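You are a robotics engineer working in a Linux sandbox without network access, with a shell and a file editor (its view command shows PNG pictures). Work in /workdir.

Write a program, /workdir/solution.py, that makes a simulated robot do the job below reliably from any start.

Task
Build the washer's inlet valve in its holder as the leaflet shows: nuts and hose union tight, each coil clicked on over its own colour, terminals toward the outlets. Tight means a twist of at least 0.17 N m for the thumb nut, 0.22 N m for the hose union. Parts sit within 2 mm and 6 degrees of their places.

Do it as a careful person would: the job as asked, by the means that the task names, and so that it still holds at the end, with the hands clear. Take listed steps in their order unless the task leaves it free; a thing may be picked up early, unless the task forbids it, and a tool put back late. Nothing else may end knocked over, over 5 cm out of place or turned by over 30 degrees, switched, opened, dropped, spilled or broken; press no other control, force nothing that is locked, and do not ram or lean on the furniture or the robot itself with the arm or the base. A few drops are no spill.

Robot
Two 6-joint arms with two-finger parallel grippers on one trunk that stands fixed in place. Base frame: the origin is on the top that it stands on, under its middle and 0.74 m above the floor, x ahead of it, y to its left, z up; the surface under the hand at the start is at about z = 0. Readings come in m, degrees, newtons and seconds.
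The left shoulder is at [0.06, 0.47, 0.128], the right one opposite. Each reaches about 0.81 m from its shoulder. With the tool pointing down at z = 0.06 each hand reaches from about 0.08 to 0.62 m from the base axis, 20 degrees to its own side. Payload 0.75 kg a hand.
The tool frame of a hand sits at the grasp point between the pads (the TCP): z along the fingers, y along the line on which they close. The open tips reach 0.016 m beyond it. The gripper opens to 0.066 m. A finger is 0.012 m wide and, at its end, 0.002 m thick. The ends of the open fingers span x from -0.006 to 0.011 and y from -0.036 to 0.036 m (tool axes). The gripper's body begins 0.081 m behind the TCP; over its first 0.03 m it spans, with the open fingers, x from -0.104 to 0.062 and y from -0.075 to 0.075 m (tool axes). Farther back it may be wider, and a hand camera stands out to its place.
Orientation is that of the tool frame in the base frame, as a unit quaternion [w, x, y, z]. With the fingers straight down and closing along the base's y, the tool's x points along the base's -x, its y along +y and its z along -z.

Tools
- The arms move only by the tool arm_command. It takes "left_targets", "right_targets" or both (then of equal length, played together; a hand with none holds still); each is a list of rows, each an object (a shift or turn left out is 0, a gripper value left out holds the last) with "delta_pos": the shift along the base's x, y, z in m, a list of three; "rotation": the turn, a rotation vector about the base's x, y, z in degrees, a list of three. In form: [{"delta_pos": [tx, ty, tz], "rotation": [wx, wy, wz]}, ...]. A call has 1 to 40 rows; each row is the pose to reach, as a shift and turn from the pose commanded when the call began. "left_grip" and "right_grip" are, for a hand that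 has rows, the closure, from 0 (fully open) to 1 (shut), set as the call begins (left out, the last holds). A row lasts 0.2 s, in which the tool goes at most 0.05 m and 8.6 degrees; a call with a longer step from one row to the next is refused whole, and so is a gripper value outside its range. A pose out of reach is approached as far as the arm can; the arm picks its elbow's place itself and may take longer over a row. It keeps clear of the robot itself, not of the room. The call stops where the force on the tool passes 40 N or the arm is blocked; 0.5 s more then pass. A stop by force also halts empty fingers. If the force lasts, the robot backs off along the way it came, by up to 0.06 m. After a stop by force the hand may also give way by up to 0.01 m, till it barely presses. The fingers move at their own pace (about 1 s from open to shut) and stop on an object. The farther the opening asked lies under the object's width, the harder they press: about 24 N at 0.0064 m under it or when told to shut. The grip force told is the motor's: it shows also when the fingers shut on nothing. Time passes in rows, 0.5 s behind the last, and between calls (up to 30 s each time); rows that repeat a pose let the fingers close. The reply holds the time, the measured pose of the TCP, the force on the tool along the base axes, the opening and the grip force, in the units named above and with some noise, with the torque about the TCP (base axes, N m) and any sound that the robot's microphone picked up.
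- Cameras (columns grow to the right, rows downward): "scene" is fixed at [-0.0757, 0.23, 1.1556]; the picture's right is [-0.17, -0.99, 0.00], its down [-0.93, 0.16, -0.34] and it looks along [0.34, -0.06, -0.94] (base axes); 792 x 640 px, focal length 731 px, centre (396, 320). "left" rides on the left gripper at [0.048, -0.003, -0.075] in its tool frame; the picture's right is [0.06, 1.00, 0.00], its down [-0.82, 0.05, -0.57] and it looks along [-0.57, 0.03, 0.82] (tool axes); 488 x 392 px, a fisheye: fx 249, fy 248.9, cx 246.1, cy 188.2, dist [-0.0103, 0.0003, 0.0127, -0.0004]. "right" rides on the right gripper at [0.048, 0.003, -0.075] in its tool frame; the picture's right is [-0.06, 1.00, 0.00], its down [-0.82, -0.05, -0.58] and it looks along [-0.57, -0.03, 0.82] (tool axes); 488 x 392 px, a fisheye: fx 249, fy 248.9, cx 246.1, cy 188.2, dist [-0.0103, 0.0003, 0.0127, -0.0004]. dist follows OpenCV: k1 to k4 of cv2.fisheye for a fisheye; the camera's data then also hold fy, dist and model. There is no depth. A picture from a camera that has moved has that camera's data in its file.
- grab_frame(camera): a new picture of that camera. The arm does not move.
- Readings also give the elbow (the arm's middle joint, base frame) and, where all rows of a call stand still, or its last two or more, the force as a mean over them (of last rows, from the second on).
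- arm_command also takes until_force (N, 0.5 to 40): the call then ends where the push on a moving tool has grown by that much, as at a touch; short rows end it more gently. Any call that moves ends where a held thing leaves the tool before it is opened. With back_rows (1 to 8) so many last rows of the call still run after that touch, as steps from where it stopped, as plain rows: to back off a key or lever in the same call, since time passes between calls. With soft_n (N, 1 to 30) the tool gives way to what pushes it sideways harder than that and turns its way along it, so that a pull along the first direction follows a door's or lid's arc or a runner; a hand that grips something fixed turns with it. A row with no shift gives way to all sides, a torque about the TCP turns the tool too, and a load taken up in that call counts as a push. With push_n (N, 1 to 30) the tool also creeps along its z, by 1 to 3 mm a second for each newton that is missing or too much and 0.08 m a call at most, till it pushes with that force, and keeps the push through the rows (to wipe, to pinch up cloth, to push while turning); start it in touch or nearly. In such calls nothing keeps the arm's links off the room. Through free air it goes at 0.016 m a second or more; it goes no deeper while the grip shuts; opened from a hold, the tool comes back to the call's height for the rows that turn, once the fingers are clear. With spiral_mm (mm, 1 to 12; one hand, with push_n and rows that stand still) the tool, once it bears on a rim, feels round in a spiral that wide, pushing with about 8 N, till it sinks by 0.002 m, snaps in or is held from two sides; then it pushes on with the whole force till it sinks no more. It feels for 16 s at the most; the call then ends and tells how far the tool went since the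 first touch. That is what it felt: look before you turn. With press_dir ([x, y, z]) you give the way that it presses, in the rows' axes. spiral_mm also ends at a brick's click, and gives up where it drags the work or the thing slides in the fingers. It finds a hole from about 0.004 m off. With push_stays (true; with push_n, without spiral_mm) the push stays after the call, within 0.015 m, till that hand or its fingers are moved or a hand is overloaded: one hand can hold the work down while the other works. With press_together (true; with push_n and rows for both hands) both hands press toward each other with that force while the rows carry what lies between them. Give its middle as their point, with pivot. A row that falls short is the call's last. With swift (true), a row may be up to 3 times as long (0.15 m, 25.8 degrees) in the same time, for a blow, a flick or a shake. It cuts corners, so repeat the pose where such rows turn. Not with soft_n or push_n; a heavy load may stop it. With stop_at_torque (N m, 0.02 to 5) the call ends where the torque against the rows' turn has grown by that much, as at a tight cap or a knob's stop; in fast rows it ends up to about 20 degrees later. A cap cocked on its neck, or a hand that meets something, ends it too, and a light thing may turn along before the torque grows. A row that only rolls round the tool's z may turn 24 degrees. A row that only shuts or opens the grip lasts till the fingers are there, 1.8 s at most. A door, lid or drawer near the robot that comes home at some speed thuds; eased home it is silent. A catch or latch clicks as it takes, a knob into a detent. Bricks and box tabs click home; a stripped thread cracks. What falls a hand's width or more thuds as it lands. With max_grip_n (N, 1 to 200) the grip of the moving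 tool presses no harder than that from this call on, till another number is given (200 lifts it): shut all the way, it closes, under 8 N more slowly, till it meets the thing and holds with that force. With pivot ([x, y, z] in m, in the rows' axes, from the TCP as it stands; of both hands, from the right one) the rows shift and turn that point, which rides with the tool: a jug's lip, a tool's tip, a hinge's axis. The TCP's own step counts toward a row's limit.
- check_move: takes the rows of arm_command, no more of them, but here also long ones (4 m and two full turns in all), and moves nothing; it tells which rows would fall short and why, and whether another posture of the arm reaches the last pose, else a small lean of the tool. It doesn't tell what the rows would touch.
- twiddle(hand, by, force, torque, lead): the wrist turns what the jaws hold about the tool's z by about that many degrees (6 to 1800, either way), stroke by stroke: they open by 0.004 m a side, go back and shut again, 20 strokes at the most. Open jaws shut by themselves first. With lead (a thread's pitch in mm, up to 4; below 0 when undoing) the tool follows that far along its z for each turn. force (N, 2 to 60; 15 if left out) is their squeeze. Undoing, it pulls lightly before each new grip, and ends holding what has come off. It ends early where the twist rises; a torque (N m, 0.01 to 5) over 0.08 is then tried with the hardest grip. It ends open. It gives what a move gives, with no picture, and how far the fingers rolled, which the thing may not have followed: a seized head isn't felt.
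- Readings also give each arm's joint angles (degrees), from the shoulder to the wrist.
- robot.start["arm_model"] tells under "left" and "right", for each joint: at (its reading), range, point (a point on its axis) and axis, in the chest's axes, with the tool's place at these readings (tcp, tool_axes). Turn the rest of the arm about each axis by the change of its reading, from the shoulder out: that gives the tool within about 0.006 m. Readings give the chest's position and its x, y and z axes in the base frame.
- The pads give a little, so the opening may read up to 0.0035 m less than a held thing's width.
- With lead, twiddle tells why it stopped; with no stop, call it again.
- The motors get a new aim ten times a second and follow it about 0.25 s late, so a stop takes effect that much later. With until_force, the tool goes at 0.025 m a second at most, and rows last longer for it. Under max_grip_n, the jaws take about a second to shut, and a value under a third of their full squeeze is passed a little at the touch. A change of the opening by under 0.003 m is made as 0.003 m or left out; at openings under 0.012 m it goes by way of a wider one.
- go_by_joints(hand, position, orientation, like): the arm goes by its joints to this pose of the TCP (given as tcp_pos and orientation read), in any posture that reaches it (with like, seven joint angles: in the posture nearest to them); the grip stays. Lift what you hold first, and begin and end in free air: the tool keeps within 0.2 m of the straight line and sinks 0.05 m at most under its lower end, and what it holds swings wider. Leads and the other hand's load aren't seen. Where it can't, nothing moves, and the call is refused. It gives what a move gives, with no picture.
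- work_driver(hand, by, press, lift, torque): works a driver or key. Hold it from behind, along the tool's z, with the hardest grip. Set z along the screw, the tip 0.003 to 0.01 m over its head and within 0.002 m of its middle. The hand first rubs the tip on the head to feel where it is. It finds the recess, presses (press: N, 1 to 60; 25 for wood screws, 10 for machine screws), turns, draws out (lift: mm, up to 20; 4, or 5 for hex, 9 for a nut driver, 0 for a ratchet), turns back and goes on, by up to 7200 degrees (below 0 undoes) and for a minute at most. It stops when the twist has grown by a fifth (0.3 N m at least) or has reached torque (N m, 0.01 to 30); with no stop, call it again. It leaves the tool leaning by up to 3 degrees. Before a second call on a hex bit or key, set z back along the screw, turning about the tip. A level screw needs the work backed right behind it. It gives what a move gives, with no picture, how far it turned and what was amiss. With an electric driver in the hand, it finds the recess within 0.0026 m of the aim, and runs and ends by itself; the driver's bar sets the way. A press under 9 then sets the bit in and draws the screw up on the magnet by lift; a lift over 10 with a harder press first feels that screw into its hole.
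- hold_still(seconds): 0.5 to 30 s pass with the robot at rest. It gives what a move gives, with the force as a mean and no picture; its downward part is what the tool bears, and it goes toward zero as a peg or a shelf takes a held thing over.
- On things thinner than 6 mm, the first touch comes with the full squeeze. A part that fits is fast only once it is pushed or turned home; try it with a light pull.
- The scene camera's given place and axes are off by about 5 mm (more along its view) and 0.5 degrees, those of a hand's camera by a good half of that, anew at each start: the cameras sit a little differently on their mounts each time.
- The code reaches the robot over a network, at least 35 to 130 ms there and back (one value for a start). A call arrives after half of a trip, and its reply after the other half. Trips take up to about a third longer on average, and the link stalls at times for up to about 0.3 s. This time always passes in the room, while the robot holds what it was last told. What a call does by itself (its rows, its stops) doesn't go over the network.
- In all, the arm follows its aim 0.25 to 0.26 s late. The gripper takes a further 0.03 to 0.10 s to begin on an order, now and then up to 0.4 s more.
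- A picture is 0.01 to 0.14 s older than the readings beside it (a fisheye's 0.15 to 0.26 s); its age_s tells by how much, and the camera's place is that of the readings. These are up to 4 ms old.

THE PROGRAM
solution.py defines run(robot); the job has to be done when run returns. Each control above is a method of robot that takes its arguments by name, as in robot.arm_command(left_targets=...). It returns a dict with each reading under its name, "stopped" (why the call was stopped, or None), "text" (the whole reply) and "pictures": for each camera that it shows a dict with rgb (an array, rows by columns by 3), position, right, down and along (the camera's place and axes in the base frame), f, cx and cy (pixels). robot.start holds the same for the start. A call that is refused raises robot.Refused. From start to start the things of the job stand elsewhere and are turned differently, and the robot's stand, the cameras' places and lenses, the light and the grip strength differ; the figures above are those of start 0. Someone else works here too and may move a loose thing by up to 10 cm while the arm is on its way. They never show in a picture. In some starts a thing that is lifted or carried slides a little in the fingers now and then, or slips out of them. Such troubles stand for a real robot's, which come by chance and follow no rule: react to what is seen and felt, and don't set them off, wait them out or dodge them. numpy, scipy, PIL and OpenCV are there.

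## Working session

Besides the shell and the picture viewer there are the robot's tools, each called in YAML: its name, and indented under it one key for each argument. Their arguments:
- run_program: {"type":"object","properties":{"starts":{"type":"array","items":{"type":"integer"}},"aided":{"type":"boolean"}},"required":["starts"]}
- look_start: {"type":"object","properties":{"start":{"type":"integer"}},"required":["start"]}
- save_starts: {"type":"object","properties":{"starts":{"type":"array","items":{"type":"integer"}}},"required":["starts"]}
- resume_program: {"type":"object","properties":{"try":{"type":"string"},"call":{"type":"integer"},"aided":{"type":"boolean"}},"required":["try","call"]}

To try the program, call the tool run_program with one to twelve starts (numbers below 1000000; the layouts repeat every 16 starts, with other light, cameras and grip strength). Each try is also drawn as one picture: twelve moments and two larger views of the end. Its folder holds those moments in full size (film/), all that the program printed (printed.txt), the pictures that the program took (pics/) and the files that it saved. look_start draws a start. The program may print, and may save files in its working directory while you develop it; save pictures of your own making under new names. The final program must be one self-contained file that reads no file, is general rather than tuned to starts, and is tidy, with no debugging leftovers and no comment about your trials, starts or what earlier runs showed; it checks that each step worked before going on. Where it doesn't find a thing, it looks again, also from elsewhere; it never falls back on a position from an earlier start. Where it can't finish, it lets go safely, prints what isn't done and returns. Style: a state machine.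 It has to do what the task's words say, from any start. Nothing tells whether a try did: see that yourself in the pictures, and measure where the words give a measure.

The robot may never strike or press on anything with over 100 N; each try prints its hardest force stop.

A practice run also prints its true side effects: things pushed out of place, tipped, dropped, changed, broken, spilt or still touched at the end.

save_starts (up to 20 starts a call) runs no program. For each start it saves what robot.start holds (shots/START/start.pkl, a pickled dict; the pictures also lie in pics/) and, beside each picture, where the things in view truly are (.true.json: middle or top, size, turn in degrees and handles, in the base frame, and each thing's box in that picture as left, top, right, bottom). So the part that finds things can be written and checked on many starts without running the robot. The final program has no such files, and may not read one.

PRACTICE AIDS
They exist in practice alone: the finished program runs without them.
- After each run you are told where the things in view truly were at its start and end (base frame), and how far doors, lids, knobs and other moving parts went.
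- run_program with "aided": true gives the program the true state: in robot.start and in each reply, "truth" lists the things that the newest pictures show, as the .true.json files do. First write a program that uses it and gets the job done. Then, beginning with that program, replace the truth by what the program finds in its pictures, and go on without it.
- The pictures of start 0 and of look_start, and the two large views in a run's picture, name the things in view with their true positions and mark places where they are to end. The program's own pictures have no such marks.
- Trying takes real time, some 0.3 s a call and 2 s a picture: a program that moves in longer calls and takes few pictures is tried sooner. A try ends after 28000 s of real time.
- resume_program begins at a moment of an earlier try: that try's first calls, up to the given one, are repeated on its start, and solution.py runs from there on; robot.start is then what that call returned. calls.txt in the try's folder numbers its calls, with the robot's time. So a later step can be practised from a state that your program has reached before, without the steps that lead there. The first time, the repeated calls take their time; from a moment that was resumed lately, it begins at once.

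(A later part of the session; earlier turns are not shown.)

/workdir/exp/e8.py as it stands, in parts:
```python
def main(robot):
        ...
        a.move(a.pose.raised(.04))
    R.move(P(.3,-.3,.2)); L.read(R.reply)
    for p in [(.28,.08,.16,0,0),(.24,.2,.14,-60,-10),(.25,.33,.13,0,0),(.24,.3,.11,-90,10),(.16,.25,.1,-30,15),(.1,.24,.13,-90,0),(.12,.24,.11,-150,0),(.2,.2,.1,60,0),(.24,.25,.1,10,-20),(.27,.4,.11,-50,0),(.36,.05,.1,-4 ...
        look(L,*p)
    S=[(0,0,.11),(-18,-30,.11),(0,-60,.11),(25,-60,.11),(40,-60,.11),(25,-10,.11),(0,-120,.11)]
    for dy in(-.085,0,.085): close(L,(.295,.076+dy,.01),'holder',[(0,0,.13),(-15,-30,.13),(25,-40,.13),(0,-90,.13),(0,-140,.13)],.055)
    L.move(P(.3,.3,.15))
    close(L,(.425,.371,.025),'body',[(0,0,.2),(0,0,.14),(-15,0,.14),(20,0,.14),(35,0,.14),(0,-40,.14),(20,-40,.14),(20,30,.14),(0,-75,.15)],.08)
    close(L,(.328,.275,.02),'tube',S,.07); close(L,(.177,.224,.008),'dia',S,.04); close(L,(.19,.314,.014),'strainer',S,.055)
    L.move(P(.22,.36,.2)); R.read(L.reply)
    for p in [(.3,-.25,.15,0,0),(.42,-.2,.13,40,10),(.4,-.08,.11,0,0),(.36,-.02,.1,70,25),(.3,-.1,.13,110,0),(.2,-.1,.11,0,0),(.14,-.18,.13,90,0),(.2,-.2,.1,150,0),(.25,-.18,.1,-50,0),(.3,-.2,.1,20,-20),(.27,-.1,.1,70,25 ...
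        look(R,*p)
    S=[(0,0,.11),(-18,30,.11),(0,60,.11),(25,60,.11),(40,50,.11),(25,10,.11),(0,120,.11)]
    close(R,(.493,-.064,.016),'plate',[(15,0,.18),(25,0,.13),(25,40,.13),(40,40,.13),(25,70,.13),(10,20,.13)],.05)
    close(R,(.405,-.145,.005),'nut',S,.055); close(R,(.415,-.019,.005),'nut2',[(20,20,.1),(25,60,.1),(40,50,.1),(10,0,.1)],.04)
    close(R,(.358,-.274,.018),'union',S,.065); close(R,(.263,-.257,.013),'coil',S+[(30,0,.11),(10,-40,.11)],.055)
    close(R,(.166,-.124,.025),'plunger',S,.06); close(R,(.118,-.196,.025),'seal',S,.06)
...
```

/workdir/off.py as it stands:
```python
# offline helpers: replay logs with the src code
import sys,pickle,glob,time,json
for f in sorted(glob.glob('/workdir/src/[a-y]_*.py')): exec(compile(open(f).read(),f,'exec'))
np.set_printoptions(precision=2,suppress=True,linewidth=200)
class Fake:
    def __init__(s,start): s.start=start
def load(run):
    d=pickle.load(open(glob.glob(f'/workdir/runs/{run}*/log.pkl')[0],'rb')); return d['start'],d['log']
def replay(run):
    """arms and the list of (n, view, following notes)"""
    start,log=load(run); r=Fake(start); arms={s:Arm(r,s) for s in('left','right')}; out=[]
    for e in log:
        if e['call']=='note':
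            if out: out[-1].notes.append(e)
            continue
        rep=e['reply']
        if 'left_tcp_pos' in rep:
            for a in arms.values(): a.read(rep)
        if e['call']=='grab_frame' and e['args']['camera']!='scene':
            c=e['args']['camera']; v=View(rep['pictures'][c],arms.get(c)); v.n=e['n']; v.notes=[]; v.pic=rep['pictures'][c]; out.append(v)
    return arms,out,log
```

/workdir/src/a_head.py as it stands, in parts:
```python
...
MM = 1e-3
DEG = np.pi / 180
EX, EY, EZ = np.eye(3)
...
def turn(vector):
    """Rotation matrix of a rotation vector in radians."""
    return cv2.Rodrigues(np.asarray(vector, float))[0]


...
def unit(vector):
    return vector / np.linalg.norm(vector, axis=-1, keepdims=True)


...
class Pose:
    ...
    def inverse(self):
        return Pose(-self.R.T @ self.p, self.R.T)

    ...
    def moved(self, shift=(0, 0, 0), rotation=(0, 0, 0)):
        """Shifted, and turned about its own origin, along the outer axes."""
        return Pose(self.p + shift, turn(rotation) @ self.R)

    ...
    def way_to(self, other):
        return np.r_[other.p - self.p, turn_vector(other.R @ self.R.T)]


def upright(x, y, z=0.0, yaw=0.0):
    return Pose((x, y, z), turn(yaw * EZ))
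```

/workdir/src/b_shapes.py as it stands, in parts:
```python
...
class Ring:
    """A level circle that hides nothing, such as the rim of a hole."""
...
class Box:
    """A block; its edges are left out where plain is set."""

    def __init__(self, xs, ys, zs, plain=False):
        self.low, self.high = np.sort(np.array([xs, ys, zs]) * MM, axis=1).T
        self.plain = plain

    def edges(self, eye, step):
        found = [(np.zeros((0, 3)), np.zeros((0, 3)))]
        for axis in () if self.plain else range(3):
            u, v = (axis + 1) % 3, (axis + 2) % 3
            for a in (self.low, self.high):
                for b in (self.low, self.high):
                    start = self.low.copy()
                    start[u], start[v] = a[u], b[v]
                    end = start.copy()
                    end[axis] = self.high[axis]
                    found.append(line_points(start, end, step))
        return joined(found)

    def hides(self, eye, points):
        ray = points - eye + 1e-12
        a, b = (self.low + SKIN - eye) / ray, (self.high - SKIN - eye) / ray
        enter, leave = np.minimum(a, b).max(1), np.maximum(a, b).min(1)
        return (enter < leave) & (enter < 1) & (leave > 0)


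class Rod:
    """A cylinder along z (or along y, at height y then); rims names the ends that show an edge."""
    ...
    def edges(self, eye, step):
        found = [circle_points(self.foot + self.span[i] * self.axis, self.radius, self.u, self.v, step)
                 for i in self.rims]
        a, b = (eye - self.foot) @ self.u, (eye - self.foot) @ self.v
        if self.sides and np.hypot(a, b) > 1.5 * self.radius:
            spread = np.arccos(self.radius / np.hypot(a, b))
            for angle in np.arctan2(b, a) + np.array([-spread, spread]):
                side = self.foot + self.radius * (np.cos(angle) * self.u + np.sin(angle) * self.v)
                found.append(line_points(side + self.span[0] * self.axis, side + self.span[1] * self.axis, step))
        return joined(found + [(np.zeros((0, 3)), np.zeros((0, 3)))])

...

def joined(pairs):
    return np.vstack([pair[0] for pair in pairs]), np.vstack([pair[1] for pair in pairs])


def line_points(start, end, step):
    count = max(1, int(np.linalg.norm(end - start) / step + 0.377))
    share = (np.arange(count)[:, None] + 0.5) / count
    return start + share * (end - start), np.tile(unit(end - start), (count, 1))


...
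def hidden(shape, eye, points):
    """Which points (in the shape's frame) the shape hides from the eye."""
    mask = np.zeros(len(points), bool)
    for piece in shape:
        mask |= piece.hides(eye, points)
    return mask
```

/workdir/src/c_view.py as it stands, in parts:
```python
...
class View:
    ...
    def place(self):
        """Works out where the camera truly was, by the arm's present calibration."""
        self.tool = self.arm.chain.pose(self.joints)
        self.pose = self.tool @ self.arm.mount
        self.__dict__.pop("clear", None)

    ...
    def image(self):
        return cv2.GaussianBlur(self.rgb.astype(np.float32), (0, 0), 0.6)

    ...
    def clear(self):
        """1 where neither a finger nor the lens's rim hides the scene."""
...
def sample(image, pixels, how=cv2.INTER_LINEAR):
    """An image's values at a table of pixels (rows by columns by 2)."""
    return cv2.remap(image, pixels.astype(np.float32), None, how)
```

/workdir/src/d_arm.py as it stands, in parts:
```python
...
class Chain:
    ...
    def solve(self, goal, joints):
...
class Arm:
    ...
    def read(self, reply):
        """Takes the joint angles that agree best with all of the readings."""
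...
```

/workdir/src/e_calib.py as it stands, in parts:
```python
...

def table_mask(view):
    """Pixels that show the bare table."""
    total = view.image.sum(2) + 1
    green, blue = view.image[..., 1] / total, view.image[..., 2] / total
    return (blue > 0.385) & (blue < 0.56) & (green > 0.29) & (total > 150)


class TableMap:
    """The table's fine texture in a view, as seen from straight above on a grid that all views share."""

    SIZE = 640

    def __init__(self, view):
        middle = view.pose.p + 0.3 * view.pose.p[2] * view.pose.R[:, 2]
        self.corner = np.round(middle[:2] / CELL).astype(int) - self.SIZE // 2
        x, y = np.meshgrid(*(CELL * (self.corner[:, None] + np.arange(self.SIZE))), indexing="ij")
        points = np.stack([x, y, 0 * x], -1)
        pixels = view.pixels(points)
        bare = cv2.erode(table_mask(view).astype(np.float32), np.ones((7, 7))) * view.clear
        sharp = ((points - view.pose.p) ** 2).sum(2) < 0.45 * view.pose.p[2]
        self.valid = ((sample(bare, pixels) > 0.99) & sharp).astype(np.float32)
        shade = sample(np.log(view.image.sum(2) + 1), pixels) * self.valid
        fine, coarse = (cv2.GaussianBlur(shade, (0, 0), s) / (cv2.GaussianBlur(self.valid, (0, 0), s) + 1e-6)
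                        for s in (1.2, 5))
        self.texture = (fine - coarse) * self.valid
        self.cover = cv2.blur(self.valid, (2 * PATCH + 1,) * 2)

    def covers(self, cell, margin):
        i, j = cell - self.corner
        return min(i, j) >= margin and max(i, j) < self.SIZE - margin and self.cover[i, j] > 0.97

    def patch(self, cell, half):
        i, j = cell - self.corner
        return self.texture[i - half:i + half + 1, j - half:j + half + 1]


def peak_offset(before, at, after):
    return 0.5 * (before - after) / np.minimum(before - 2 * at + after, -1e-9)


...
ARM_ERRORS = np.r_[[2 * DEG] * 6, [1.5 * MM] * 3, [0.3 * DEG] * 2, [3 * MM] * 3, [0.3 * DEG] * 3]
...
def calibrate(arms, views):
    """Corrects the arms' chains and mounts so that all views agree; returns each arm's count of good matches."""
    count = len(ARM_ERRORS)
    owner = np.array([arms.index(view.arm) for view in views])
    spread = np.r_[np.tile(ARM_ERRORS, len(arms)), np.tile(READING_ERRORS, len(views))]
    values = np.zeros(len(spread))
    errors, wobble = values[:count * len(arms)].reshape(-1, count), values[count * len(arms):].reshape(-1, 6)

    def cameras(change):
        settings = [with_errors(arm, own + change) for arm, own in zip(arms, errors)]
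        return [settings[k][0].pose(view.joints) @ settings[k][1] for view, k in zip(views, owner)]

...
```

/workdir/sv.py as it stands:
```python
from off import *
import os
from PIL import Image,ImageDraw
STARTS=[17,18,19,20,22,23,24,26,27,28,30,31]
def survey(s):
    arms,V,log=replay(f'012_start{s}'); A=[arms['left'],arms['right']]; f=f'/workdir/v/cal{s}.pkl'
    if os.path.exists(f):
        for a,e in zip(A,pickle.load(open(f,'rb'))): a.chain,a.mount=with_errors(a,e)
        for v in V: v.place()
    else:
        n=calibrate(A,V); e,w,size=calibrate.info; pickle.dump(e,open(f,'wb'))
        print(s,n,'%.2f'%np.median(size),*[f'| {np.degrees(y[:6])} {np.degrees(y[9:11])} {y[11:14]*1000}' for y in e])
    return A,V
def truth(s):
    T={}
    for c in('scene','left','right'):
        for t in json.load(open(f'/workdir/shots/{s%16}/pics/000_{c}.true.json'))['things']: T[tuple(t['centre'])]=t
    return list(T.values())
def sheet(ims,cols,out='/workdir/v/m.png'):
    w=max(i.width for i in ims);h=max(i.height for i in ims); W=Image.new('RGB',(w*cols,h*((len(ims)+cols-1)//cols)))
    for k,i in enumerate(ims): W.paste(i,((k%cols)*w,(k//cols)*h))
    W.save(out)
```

View /workdir/v/m.png

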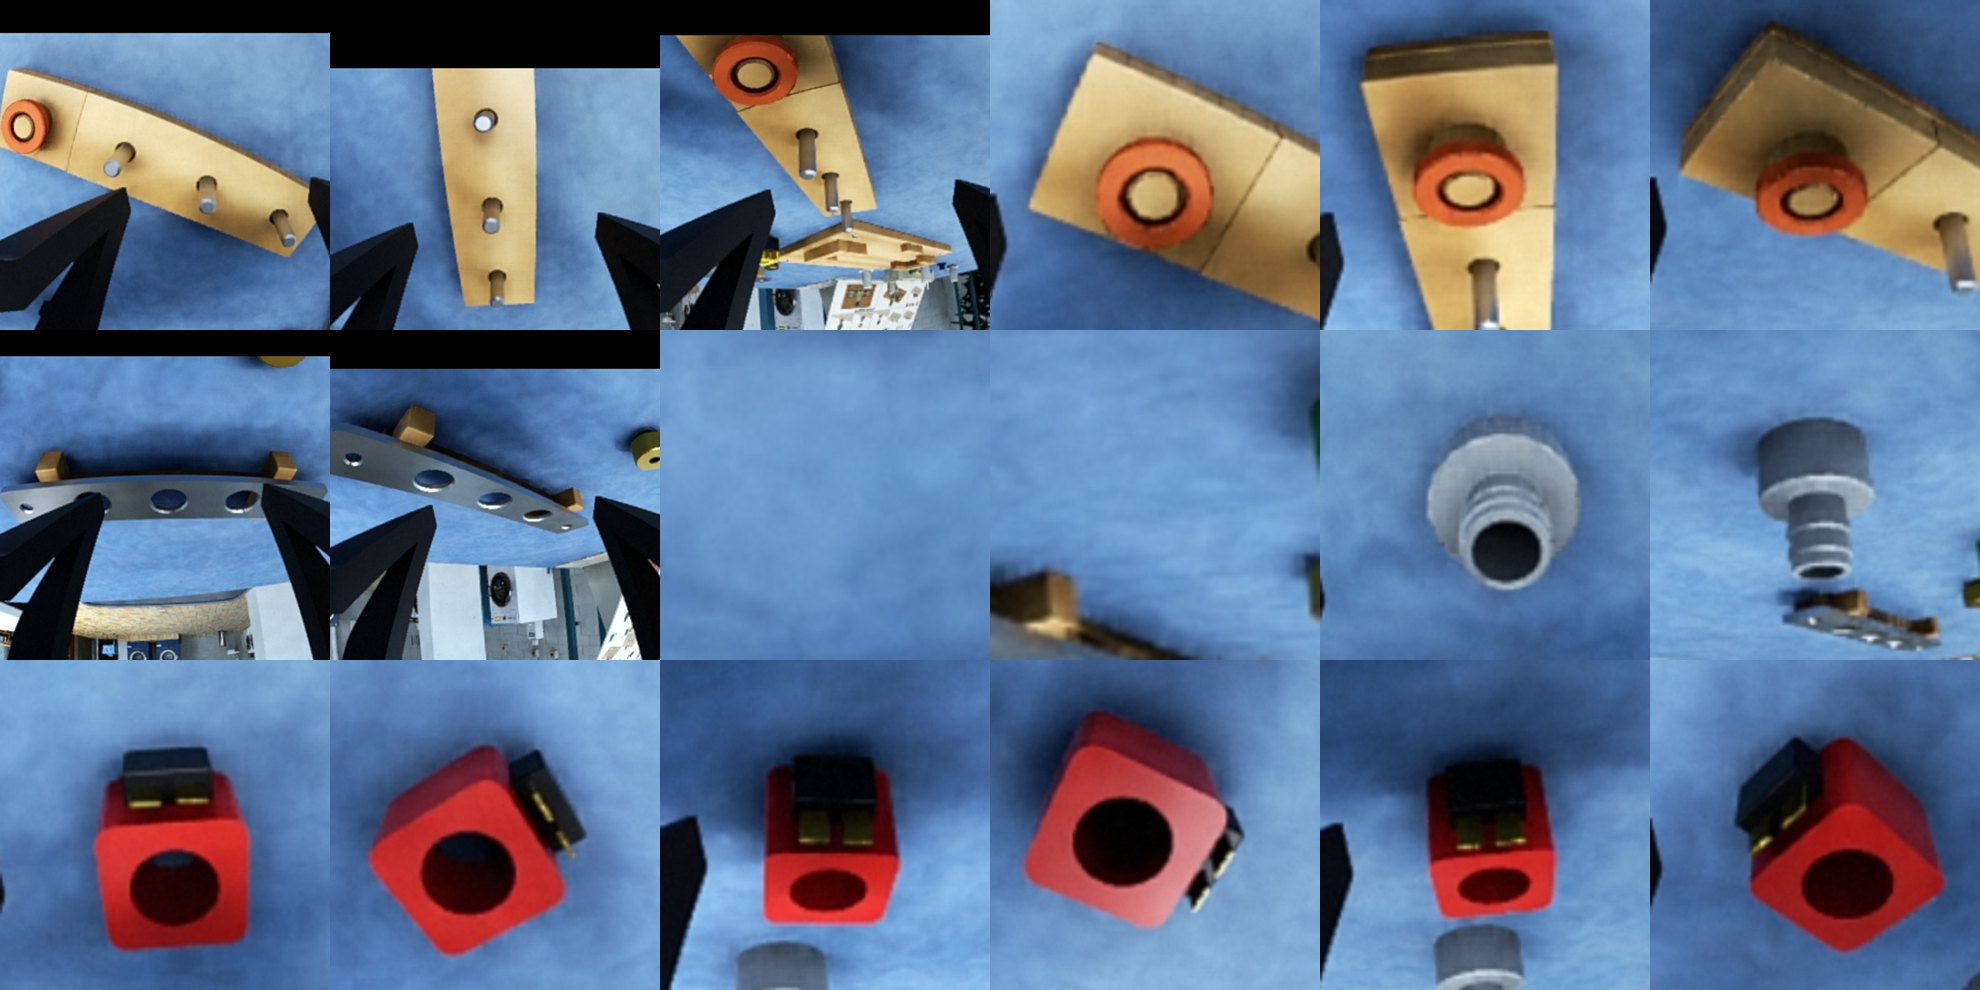

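```bash
cd /workdir && python3 - <<'E'
s=open('src/b_shapes.py').read()
s=s.replace('''    """A block; its edges are left out where plain is set."""

    def __init__(self, xs, ys, zs, plain=False):
        self.low, self.high = np.sort(np.array([xs, ys, zs]) * MM, axis=1).T
        self.plain = plain

    def edges(self, eye, step):
        found = [(np.zeros((0, 3)), np.zeros((0, 3)))]
        for axis in () if self.plain else range(3):
            u, v = (axis + 1) % 3, (axis + 2) % 3
            for a in (self.low, self.high):
                for b in (self.low, self.high):
                    start = self.low.copy()
                    start[u], start[v] = a[u], b[v]
                    end = start.copy()
                    end[axis] = self.high[axis]
                    found.append(line_points(start, end, step))
        return joined(found)
''','''    """A block, with its upright edges rounded off by corner; rims names the faces that show level edges."""

    def __init__(self, xs, ys, zs, corner=0.0, rims=(0, 1)):
        self.low, self.high = np.sort(np.array([xs, ys, zs]) * MM, axis=1).T
        self.corner, self.rims = corner * MM, rims

    def edges(self, eye, step):
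        (x0, y0, z0), (x1, y1, z1), trim = self.low, self.high, self.corner
        ends = [] if trim else [((x, y, z0), (x, y, z1)) for x in (x0, x1) for y in (y0, y1)]
        for z in np.array([z0, z1])[list(self.rims)]:
            ends += [((x0 + trim, y, z), (x1 - trim, y, z)) for y in (y0, y1)]
            ends += [((x, y0 + trim, z), (x, y1 - trim, z)) for x in (x0, x1)]
        return joined([line_points(np.array(start), np.array(end), step) for start, end in ends])
''')
s=s.replace('''        return joined(found + [(np.zeros((0, 3)), np.zeros((0, 3)))])''','''        return joined(found)''')
s=s.replace('''def joined(pairs):
    return np.vstack''','''def joined(pairs):
    pairs = list(pairs) + [(np.zeros((0, 3)), np.zeros((0, 3)))]
    return np.vstack''')
open('src/b_shapes.py','w').write(s)
E
cat > src/f_kinds.py <<'E'


# ---------------------------------------------------------------- the things of the job

class Kind:
    """A kind of thing: its shape, the heights of its telling edges, and spots (mm) that show its colour."""

    def __init__(self, name, shape, levels, spots, period=0, step=1.5):
        self.name, self.shape, self.levels = name, shape, np.array(levels) * MM
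        self.spots = np.array(spots, float) * MM
        self.period = period * DEG          # the turn after which it looks the same; 0 if round
        self.step = step * MM

    def edges(self, eye):
        """Points on the edges that it shows to the eye, and the edges' directions there."""
        points, ways = joined(piece.edges(eye, self.step) for piece in self.shape)
        shown = ~hidden(self.shape, eye, points)
        return points[shown], ways[shown]

    @cached_property
    def outline(self):
        """Points all over its edges."""
        return joined(piece.edges(EZ, 4 * MM) for piece in self.shape)[0]


def spots_round(radius, z):
    return [(radius * np.cos(a), radius * np.sin(a), z) for a in np.arange(8) * np.pi / 4]


BORES = (-40, 0, 40)
STUDS = (-80, 80)
INLET = 62.3

HOLDER = Kind("holder", [Box((-118, 118), (-73, 73), (0, 11.5)), Box((-20, 20), (-71, -61), (11.5, 22))]
              + [Ring(3, 12, x, y) for x in (-100, 100) for y in (-60, 60)]
              + [Box((s * 97.7, s * 108), (-45, 15), (11.5, 24.7), rims=(1,)) for s in (-1, 1)]
              + [Box((s * 64, s * 94.7), (-15 + t * 21.5, -15 + t * 30), (11.5, 24.7), rims=(1,))
                 for s in (-1, 1) for t in (-1, 1)],
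              (11.5, 24.7), [(x, y, 11.5) for x in (-40, 0, 40) for y in (-30, 0, 30, 55)], 360, 4)
BODY = Kind("body", [Box((-94, 94), (-18, 18), (0, 23), 2), Box((-16, 16), (18, 77), (0, 16.5), 2),
                     Rod(13, (16.5, 43.5), 0, INLET, rims=(1,)), Ring(9.4, 43.5, 0, INLET)]
            + [piece for x in BORES for piece in (
                Ring(12.1, 22.7, x), Rod(6.6, (-25.5, -18), x, 8.5, rims=(0,), along_y=True),
                Rod(5.6, (-40, -25.5), x, 8.5, rims=(0,), along_y=True))]
            + [piece for x in STUDS for piece in (
                Box((x - 12, x + 12), (-12, 12), (23, 27), rims=(1,)), Rod(3, (27, 47), x, rims=(1,)))],
            (23, 43.5), [(x, y, 23) for x in (-60, -20, 20, 60) for y in (-12, 12)], 360, 2.5)
DIAPHRAGM = Kind("diaphragm", [Rod(11.5, (0, 3)), Rod(6, (3, 15.7), rims=(1,)), Ring(4, 15.7)],
                 (3, 15.7), spots_round(9.5, 3))
RACK = Kind("rack", [Box((-65, 108), (-20, 20), (0, 14))], (14,), [(x, 13, 14) for x in (-20, 20, 60)], 360, 4)
PLUNGER = Kind("plunger", [Rod(3.5, (0, 29.7), rims=(1,))], (29.7,), [(0, 0, 29.7)], step=1)
TUBE = Kind("guide tube", [Rod(11.5, (0, 4.5), rims=()), Rod(15, (4.5, 8.4)), Rod(8.65, (8.4, 41), rims=(1,))],
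            (8.4, 41), spots_round(4, 42))
PLATE = Kind("clamp plate", [Box((-92.5, 92.5), (-16, 16), (0, 4), 5)] + [Ring(9.6, 4, x) for x in BORES]
             + [Ring(4, 4, x) for x in STUDS], (4,), [(x, y, 4) for x in (-60, -20, 20, 60) for y in (-9, 9)], 180, 2.5)
NUT = Kind("thumb nut", [Rod(7.6, (0, 4), rims=()), Rod(11, (4, 13.8)), Ring(3, 13.8)], (13.8,), spots_round(7, 14))
STRAINER = Kind("strainer", [Rod(8.6, (0, 13), rims=(0,)), Rod(12, (13, 15.3)), Rod(6, (15.3, 27), rims=(1,)),
                             Ring(3.6, 27)], (15.3, 27), spots_round(9.5, 15.3))
SEAL = Kind("seal", [Rod(12, (0, 4.8)), Ring(6.8, 4.8)], (4.8,), spots_round(9.5, 5))
UNION = Kind("hose union", [Rod(17.5, (0, 19)), Rod(8.5, (19, 42.3), rims=(1,)), Ring(6.6, 42.3)],
             (19, 42.3), spots_round(14, 19))
COIL = Kind("coil", [Box((-15, 15), (-15, 15), (0, 26), 4), Ring(9.1, 26), Box((-9, 9), (-23, -15), (4, 17))],
            (17, 26), spots_round(12, 26), 360)


class Thing:
    def __init__(self, kind, pose, support=1.0):
        self.kind, self.pose, self.support = kind, pose, support

    def hides(self, eye, points):
        inward = self.pose.inverse
        return hidden(self.kind.shape, inward(eye), inward(points))
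E
cat > src/g_see.py <<'E'


# ---------------------------------------------------------------- finding things by their edges

def in_sight(view, points, blockers=()):
    """The points' pixels, and which of them nothing is known to hide."""
    pixels = view.pixels(points)
    shown = sample(view.clear, pixels[None])[0] > 0.99
    for thing in blockers:
        shown &= ~thing.hides(view.pose.p, points)
    return pixels, shown


def nearest_edges(view, pixels, normals, reach):
    """How many pixels along each normal the likeliest edge lies, and how sure an edge it is (0 to 1)."""
    steps = np.arange(-reach - 1.5, reach + 1.51, 0.5)
    lines = pixels[:, None] + steps[:, None] * normals[:, None]
    along = normals[:, None, ::-1] * (1, -1)
    profile = sum(sample(view.image, lines + k * along, cv2.INTER_CUBIC) for k in (-1, 0, 1)) / 3
    slope = np.linalg.norm(profile[:, 2:] - profile[:, :-2], axis=2)
    before, at, after = slope[:, :-2], slope[:, 1:-1], slope[:, 2:]
    merit = np.sqrt(at) * (at >= before) * (at > after) * np.exp(-0.85 * (steps[2:-2] / reach) ** 2)
    best = np.arange(len(pixels)), merit.argmax(1)
    contrast = at[best] * (merit[best] > 0) / (profile[:, 2:-2].mean(2)[best] + 60)
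    offsets = steps[2:-2][best[1]] + 0.5 * np.clip(peak_offset(before[best], at[best], after[best]), -1, 1)
    return offsets, np.clip(contrast / 0.14, 0, 1) ** 2


FLAT = np.array([10 * MM, 10 * MM, 0.2 * MM, 0.1 * DEG, 0.1 * DEG, 10 * DEG])


def fit(kind, pose, views, spread=FLAT, reaches=(4, 3, 2, 1.5, 1.5), blockers=(), axes=np.eye(3)):
    """The thing near this pose whose edges lie best on those in the views; spread (along axes) holds it back."""
    if not kind.period:
        spread = np.r_[spread[:5], 0.1 * DEG]
    both = np.kron(np.eye(2), axes)
    stiffness, guess, support = both @ np.diag(spread ** -2.0) @ both.T, pose, 0.0
    for reach in reaches:
        normal, pull, found, sought = stiffness.copy(), stiffness @ pose.way_to(guess), 0.0, 0
        for view in views:
            points, ways = kind.edges(pose.inverse(view.pose.p))
            points, ways = pose(points), ways @ pose.R.T
            pixels, shown = in_sight(view, points, blockers)
            if shown.sum() < 6:
                continue
            points, ways, pixels = points[shown], ways[shown], pixels[shown]
            slopes = np.stack([view.pixels(points + 1e-5 * axis) - pixels for axis in np.eye(3)], 1) / 1e-5
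            along = np.einsum("nk,nkc->nc", ways, slopes)
            normals = unit(along[:, ::-1] * (1, -1) + 1e-9)
            offsets, sure = nearest_edges(view, pixels, normals, reach)
            shift = np.einsum("nkc,nc->nk", slopes, normals)
            jacobian = np.hstack([shift, np.cross(points - pose.p, shift)])
            share = np.minimum(np.linalg.norm(along, axis=1) * kind.step / 3, 1)
            weights = share * sure / (1 + (offsets / (0.3 * reach + 0.2)) ** 2) ** 2
            normal += jacobian.T @ (jacobian * weights[:, None])
            pull += jacobian.T @ (weights * offsets)
            found, sought = found + (share * sure * np.exp(-offsets ** 2)).sum(), sought + share.sum()
        way = np.linalg.solve(normal, pull)
        pose, support = pose.moved(way[:3], way[3:]), found / (sought + 5)
    return Thing(kind, pose, support)


def colour_of(thing, views, spots=None, blockers=()):
    """The usual colour at a thing's spots, in shares of the table's."""
    points = thing.pose(thing.kind.spots if spots is None else spots)
    colours = [np.zeros((0, 3))]
    for view in views:
        pixels, shown = in_sight(view, points, [thing, *blockers])
        colours.append(sample(view.image, pixels[None])[0][shown] / view.arm.table_colour)
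    colours = np.vstack(colours)
    return np.median(colours, 0) if len(colours) else np.ones(3)


class EdgeMaps:
    """Level edges on which the views agree, as maps of a part of the table, one for each height asked for."""

    CELL = 1.25 * MM
    NEAR = 0.2          # how far from a camera's foot its picture is used

    def __init__(self, views, low, high):
        self.views, self.low, self.maps = views, np.array(low), {}
        self.size = np.ceil((np.array(high) - low) / self.CELL).astype(int)

    def at(self, height):
        """Edges as complex numbers whose angle is twice that of their normals."""
        level = round(height / MM)
        if level not in self.maps:
            total, weight = np.zeros(self.size, np.complex64), np.full(self.size, 1e-3, np.float32)
            for view in self.views:
                middle = (view.pose.p[:2] + 0.05 * view.pose.R[:2, 2] - self.low) / self.CELL
                first, last = (np.clip(middle + s * self.NEAR / self.CELL, 0, self.size).astype(int) for s in (-1, 1))
                if (last - first).min() < 8:
                    continue
                x, y = np.meshgrid(*(self.low[k] + self.CELL * np.arange(first[k], last[k]) for k in (0, 1)), indexing="ij")
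                points = np.stack([x, y, 0 * x + level * MM], -1)
                pixels = view.pixels(points)
                shade = np.log(sample(view.image, pixels) + 25)
                gx, gy = (cv2.Sobel(shade, -1, k, 1 - k, scale=1 / 8) for k in (0, 1))
                edges = ((gx + 1j * gy) ** 2).sum(2) / ((gx * gx + gy * gy).sum(2) + 0.07 ** 2)
                drop, squared = view.pose.p[2] - level * MM, ((points - view.pose.p) ** 2).sum(2)
                trust = sample(view.clear, pixels) * (0.15 * drop / np.maximum(squared, 0.15 * drop)) ** 2
                window = np.s_[first[0]:last[0], first[1]:last[1]]
                total[window] += trust * edges
                weight[window] += trust
            self.maps[level] = total / (weight + 0.05)
        return self.maps[level]

    def matches(self, kind, z, yaw):
        """How well the level edges of a thing at this height and turn are borne out, at each cell."""
        points, ways = kind.edges(EZ)
        points, ways = points @ turn(yaw * EZ).T, ways @ turn(yaw * EZ).T
        half = int(np.abs(points[:, :2]).max() / self.CELL) + 2
        score, count = np.zeros(self.size, np.float32), 0
        for level in kind.levels:
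            chosen = (np.abs(points[:, 2] - level) < 0.6 * MM) & (ways[:, 2] == 0)
            pattern = np.zeros((2 * half + 1,) * 2, np.complex64)
            cells = np.round(points[chosen, :2] / self.CELL).astype(int) + half
            np.add.at(pattern, tuple(cells.T), (ways[chosen, 1] - 1j * ways[chosen, 0]) ** 2)
            edges = self.at(z + level)
            for part in (np.real, np.imag):
                score += cv2.filter2D(part(edges).copy(), -1, part(pattern).copy(), borderType=cv2.BORDER_CONSTANT)
            count += chosen.sum()
        return score / count

    def candidates(self, kind, z, count, yaws=(0,)):
        """The likeliest poses of a kind of thing that stands at height z, each with its score."""
        scores = np.array([self.matches(kind, z, yaw) for yaw in yaws])
        best, found = scores.max(0), []
        for _ in range(count):
            i, j = np.unravel_index(best.argmax(), best.shape)
            found.append((best[i, j], upright(*(self.low + self.CELL * np.array([i, j])), z, yaws[scores[:, i, j].argmax()])))
            cv2.circle(best, (int(j), int(i)), int(12 * MM / self.CELL), -1, -1)
        return found
E
cat > t.py <<'E'
from sv import *
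s=int(sys.argv[1]); A,V=survey(s)
for a in A: a.table_colour=np.median(np.vstack([v.image[(v.clear>0)] for v in V if v.arm is a]),0); print(a.table_colour)
T=truth(s)
for t in T: print(t.get('name'),np.array(t['centre'])*1000,t.get('yaw_deg'),end='; ')
print()
t0=time.time(); M=EdgeMaps(V,(0,-.45),(.66,.52))
for k,z,n,yaws in ((DIAPHRAGM,0,5,None),(TUBE,0,5,None),(STRAINER,0,3,None),(NUT,0,4,None),(UNION,0,3,None),(SEAL,.022,3,None),(PLUNGER,.005,5,None),(COIL,0,5,np.arange(0,360,10)),(HOLDER,0,2,np.arange(-92,-87,1)),(BODY,0,2,np.arange(-120,-60,1.5)),(PLATE,.014,2,np.arange(-180,0,1.5))):
    for sc,p in M.candidates(k,z,n,(0,) if yaws is None else yaws*DEG):
        vs=sorted(V,key=lambda v:-in_sight(v,p(k.outline))[1].mean()/np.linalg.norm(v.pose.p-p.p)**2)[:6]
        th=fit(k,p,vs); print('%-12s %.2f'%(k.name,sc),th.pose.p*1000,'%.0f'%(th.pose.yaw/DEG),'sup %.2f'%th.support,colour_of(th,vs))
    print('   t',round(time.time()-t0,1))
ims=[Image.fromarray((np.clip(np.abs(M.at(z*MM)),0,1)*255).astype(np.uint8)[::-1,::-1]).convert('RGB') for z in (3,18,26,41)]
sheet(ims,2)
E
python3 t.py 24
```

```text
[182.12 230.37 253.84]
[ 82.94 111.86 141.68]
valve body [464. 284.  24.] None; diaphragm [175. 218.   8.] None; plunger [156. -75.  20.] None; guide tube [360. 235.  21.] None; diaphragm [236. 306.   8.] None; plunger [ 168. -113.   20.] None; guide tube [317. 323.  21.] None; diaphragm [191. 268.   8.] None; plunger [ 179. -151.   20.] None; guide tube [359. 387.  21.] None; clamp plate [534. -76.  16.] None; inlet strainer [189. 445.  14.] None; seal ring [ 193. -196.   25.] None; red coil [ 261. -111.   13.] None; yellow coil [327. -82.  13.] None; green coil [ 353. -144.   13.] None; 
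diaphragm    0.85 [237.74 303.65  -0.1 ] -0 sup 0.75 [0.27 0.25 0.28]
diaphragm    0.83 [192.26 266.08  -0.09] 0 sup 0.73 [0.21 0.19 0.21]
diaphragm    0.79 [176.2  216.22  -0.13] 0 sup 0.70 [0.18 0.17 0.21]
diaphragm    0.64 [ 460.47 -124.68    0.05] 0 sup 0.37 [0.81 0.48 0.13]
diaphragm    0.60 [418.17 -60.8   -0.01] -0 sup 0.33 [0.81 0.48 0.23]
   t 1.1
guide tube   0.66 [360.38 232.87   0.02] -0 sup 0.54 [1.4 1.1 1. ]
guide tube   0.61 [318.06 320.73   0.12] -0 sup 0.56 [1.4  1.11 1.  ]
guide tube   0.61 [360.32 384.3    0.05] 0 sup 0.51 [1.4  1.11 1.  ]
guide tube   0.45 [ 443.51 -218.97    0.06] -0 sup 0.33 [0.06 0.06 0.06]
guide tube   0.39 [420.75 -63.33  -0.02] 0 sup 0.15 [0.9  0.93 0.99]
   t 2.3
strainer     0.61 [ 194.17 -198.98   -0.03] 0 sup 0.37 [1.57 0.55 0.2 ]
strainer     0.59 [ 457.42 -124.11   -0.03] -0 sup 0.36 [0.9  0.53 0.18]
strainer     0.48 [416.64 -64.48  -0.01] -0 sup 0.30 [0.96 0.62 0.25]
   t 3.4
thumb nut    0.89 [417.7  -62.54   0.09] -0 sup 0.81 [1.18 0.66 0.14]
thumb nut    0.88 [ 459.09 -124.5     0.07] -0 sup 0.88 [0.94 0.51 0.08]
thumb nut    0.51 [238.14 303.93  -0.02] -0 sup 0.38 [0.41 0.41 0.62]
thumb nut    0.47 [ 197.35 -197.54   -0.01] 0 sup 0.33 [1.5  0.62 0.24]
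   t 4.1
hose union   0.73 [ 442.19 -217.54   -0.26] -0 sup 0.67 [1.05 0.84 0.68]
hose union   0.42 [360.81 384.83   0.02] -0 sup 0.21 [1.29 1.05 0.99]
hose union   0.39 [318.82 320.98  -0.01] -0 sup 0.21 [1.18 1.01 0.98]
   t 5.3
seal         0.74 [ 193.03 -198.1    22.01] -0 sup 0.67 [2.29 0.81 0.32]
seal         0.54 [ 353.64 -148.64   22.01] -0 sup 0.28 [0.9  1.34 0.57]
seal         0.54 [445.65 323.71  21.95] 0 sup 0.32 [1.07 0.78 0.57]
   t 5.4
plunger      0.53 [193.3  439.93   5.  ] -0 sup 0.21 [0.06 0.09 0.27]
plunger      0.52 [ 179.8  -153.41    4.98] 0 sup 0.56 [1.72 1.31 1.04]
plunger      0.50 [ 168.15 -114.63    4.99] 0 sup 0.56 [2.29 1.7  1.32]
plunger      0.48 [ 190.15 -197.87    4.99] 0 sup 0.36 [2.1  1.05 0.5 ]
plunger      0.44 [ 442.78 -218.49    4.99] 0 sup 0.18 [0.02 0.01 0.01]
   t 5.9
coil         0.79 [ 357.15 -148.28    0.12] -115 sup 0.90 [0.98 1.52 0.61]
coil         0.77 [ 265.18 -112.88    0.12] -86 sup 0.88 [2.45 0.77 0.58]
coil         0.76 [331.17 -82.63   0.12] -64 sup 0.71 [1.4  1.11 0.52]
coil         0.46 [ 193.99 -195.94   -0.02] 18 sup 0.25 [1.95 0.73 0.27]
coil         0.35 [519.15 -42.38  -0.06] 99 sup 0.26 [0.96 0.79 0.64]
   t 9.2
holder       0.75 [305.52  77.58  -0.03] -90 sup 0.62 [1.4  1.1  0.65]
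holder       0.41 [305.58  88.41  -0.08] -90 sup 0.37 [1.4  1.1  0.62]
   t 10.6
body         0.42 [447.4  282.92   0.32] -95 sup 0.45 [1.4  1.11 1.  ]
body         0.30 [530.27 -83.77  -0.14] -77 sup 0.13 [0.87 0.75 0.59]
   t 14.6
clamp plate  0.71 [534.27 -78.46  13.93] -76 sup 0.71 [0.86 0.71 0.58]
clamp plate  0.46 [ 543.9  -117.91   13.9 ] -76 sup 0.52 [0.82 0.71 0.58]
   t 19.5
```

View /workdir/v/m.png

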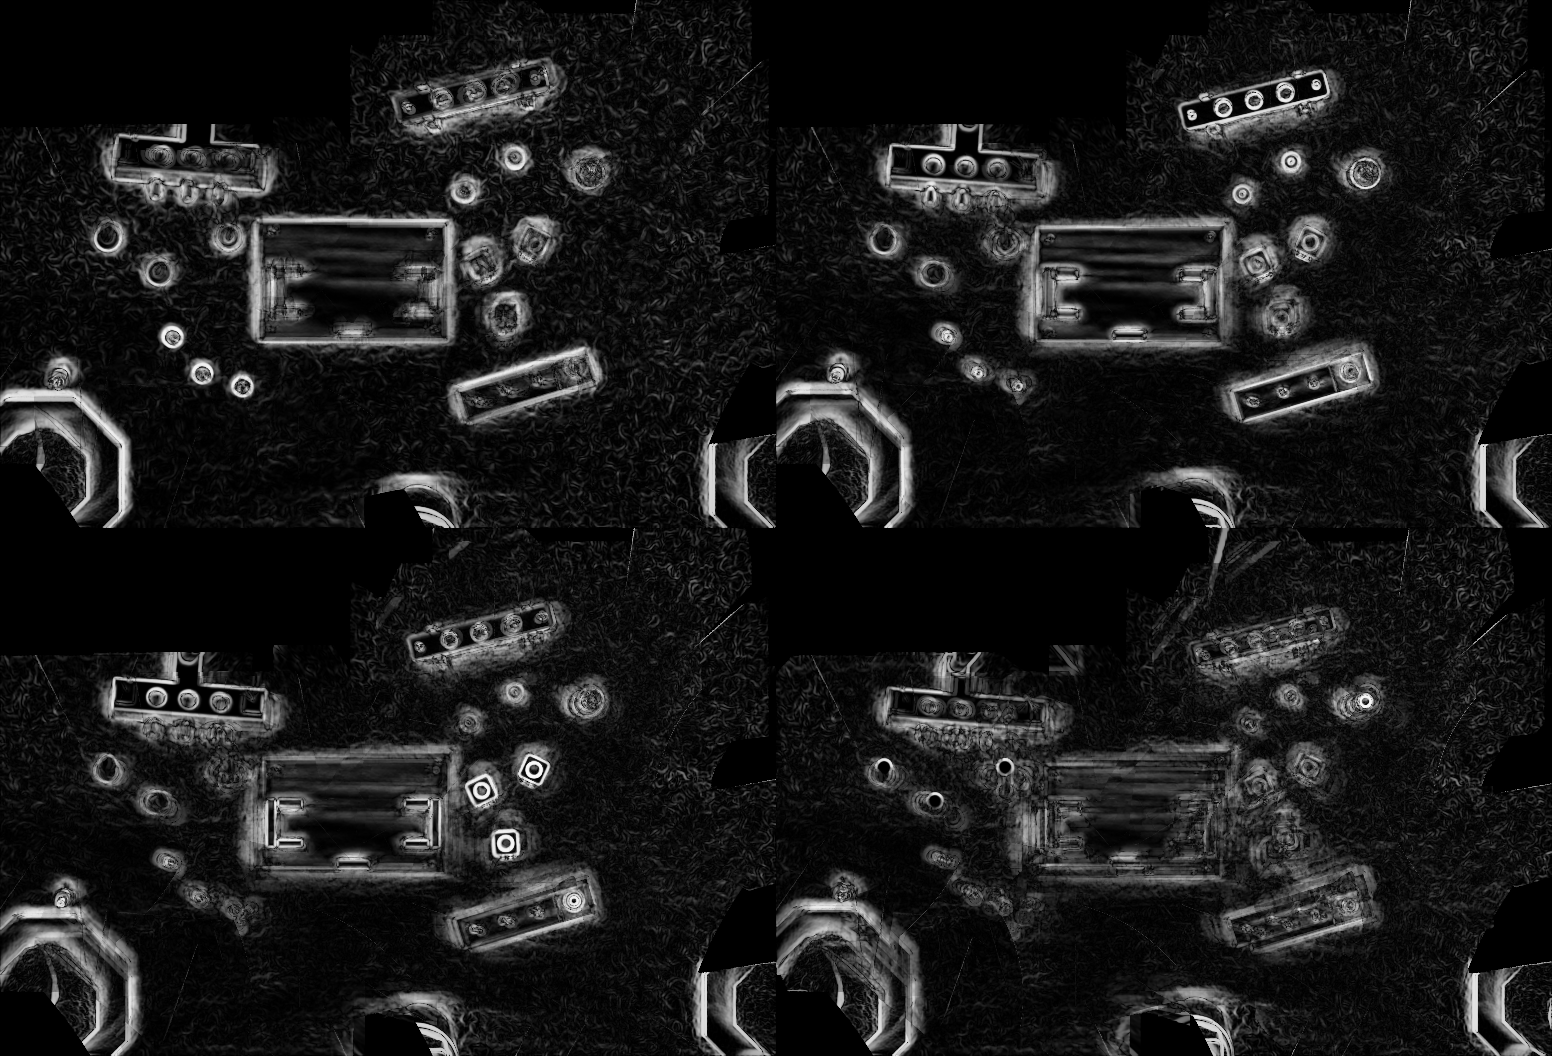

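```bash
cd /workdir && python3 - <<'E'
s=open('src/e_calib.py').read()
a=s.index('def table_mask'); b=s.index('class TableMap')
s=s[:a]+'''def table_colour(views):
    """The table fills most of the views, so its colour is their usual one."""
    return np.median(np.vstack([view.image[::4, ::4][view.clear[::4, ::4] > 0] for view in views]), 0)


def table_mask(view):
    """1 at the pixels that show the bare table, in light or shade."""
    red, green, blue = np.moveaxis(np.log((view.image + 3) / view.arm.table_colour), 2, 0)
    tint = np.log(view.arm.table_colour[2] / view.arm.table_colour[0])
    bare = (blue - red > -0.55 * tint) & (blue - red < 0.6) & (blue - green < 0.35) & (blue - green > -0.15) & (blue > -0.8)
    return bare.astype(np.float32)


'''+s[b:]
s=s.replace("cv2.erode(table_mask(view).astype(np.float32), np.ones((7, 7)))","cv2.erode(table_mask(view), np.ones((7, 7)))")
s=s.replace('''    count = len(ARM_ERRORS)
''','''    for arm in arms:
        arm.table_colour = table_colour([view for view in views if view.arm is arm])
    count = len(ARM_ERRORS)
''')
open('src/e_calib.py','w').write(s)
s=open('sv.py').read()
s=s.replace("        for v in V: v.place()\n","        for v in V: v.place()\n        for a in A: a.table_colour=table_colour([v for v in V if v.arm is a])\n")
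open('sv.py','w').write(s)
E
rm v/cal*.pkl; cat > t.py <<'E'
from sv import *
for s in STARTS[int(sys.argv[1])::2]:
    A,V=survey(s); print('   ',A[0].table_colour,A[1].table_colour)
E
export OMP_NUM_THREADS=1 OPENBLAS_NUM_THREADS=1; (python3 t.py 0 > v/o0 & python3 t.py 1 > v/o1; wait; cat v/o0 v/o1)
```

```text
17 [972, 843] 0.18 | [-0.35  0.23 -0.69  0.04 -1.58  2.83] [-0.09 -0.04] [-2.96 -2.94 -2.89] | [ 0.79 -0.15 -0.37 -1.97 -3.38 -1.14] [-0.11  0.28] [-0.11 -2.08 -1.33]
    [ 95.73 130.21 160.31] [ 90.8  129.04 169.  ]
19 [989, 865] 0.23 | [-0.03 -0.18  0.12 -0.02  1.66 -0.78] [-0.06  0.19] [-1.45  0.03  0.71] | [-0.27 -0.29  0.05  1.58  1.03  1.02] [0.15 0.19] [ 2.7  -1.75 -4.56]
    [100.07 142.8  179.66] [102.12 141.97 189.29]
22 [759, 908] 0.16 | [ 0.26  0.26 -0.22  0.35 -0.95  3.44] [-0.05 -0.18] [ 1.02  0.85 -2.65] | [ 0.59  0.26 -0.11 -3.05  0.36 -2.06] [-0.2  -0.22] [-1.16  1.03 -5.81]
    [104.66 139.66 164.82] [ 98.   138.26 176.64]
24 [827, 942] 0.17 | [-0.    0.29 -0.29  0.33 -0.09 -4.84] [-0.12 -0.12] [-2.02  0.34  0.35] | [ 1.1   0.   -0.04 -4.01  0.04  2.45] [-0.17 -0.01] [-0.45  2.56 -5.88]
    [181.62 229.76 253.81] [ 82.47 111.22 140.85]
27 [688, 963] 0.20 | [-1.06  0.08  0.17  0.93  0.09 -0.41] [-0.14 -0.11] [-1.33  2.29  4.16] | [-0.07 -0.12 -0.08  2.25 -3.01 -1.31] [0.06 0.02] [ 0.35 -0.34 -4.02]
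    [102.7  132.32 161.93] [ 97.13 132.29 173.8 ]
30 [668, 1058] 0.20 | [-0.75 -0.38 -0.26  2.48 -0.58  1.94] [-0.22  0.41] [ 0.56 -0.7  -1.92] | [ 0.35  0.11 -0.46 -1.22 -0.19 -0.05] [-0.07  0.04] [ 2.96 -0.34 -1.46]
    [110.64 137.25 156.57] [ 99.42 137.93 179.93]
18 [1064, 908] 0.18 | [ 0.89  0.37 -0.36 -2.55  0.04 -0.39] [ 0.05 -0.14] [-0.02 -1.32 -1.34] | [ 0.36 -0.27 -0.01 -1.36 -0.21 -2.65] [-0.09  0.24] [ 0.13  0.9  -6.39]
    [119.89 157.93 186.96] [107.52 141.88 172.49]
20 [818, 918] 0.17 | [-0.72  0.11 -0.03  1.43  2.44  0.72] [-0.14 -0.07] [1.25 1.28 2.61] | [ 1.17 -0.51 -0.01 -2.55  0.42  2.59] [-0.24  0.43] [-0.26  1.89 -2.09]
    [147.07 171.64 183.74] [133.6  169.11 196.63]
23 [869, 995] 0.21 | [-0.04 -0.12  0.4  -1.06  0.88 -1.81] [-0.03 -0.  ] [-0.73 -0.97  3.45] | [-0.98 -0.02  0.24  3.86 -0.38 -3.08] [ 0.18 -0.05] [ 3.29 -0.34 -3.51]
    [111.64 150.61 178.51] [103.77 141.83 182.03]
26 [665, 941] 0.17 | [-0.37 -0.   -0.13  0.06  0.77 -4.99] [-0.    0.08] [-1.26  0.25  0.96] | [ 0.55  0.38  0.02 -0.56 -1.21  2.53] [-0.01 -0.4 ] [ 0.68 -0.48 -0.41]
    [ 96.07 124.3  150.08] [106.71 144.58 190.36]
28 [985, 798] 0.16 | [-0.76  0.17 -0.45  2.13 -1.02 -1.52] [-0.17  0.01] [-0.75  1.73  0.25] | [ 0.21  0.02 -0.17 -0.63 -1.15 -1.69] [-0.11  0.04] [ 2.73  0.78 -1.78]
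    [ 98.89 135.06 169.74] [ 94.88 124.82 157.03]
31 [892, 970] 0.18 | [ 0.3   0.13 -0.58  0.83 -1.05 -1.12] [-0.11  0.1 ] [-0.39  0.22 -4.37] | [-1.4   0.36  0.62  3.   -0.55 -1.81] [ 0.19 -0.69] [-3.    1.69  0.84]
    [ 95.68 119.15 138.08] [ 94.61 115.25 140.39]
```

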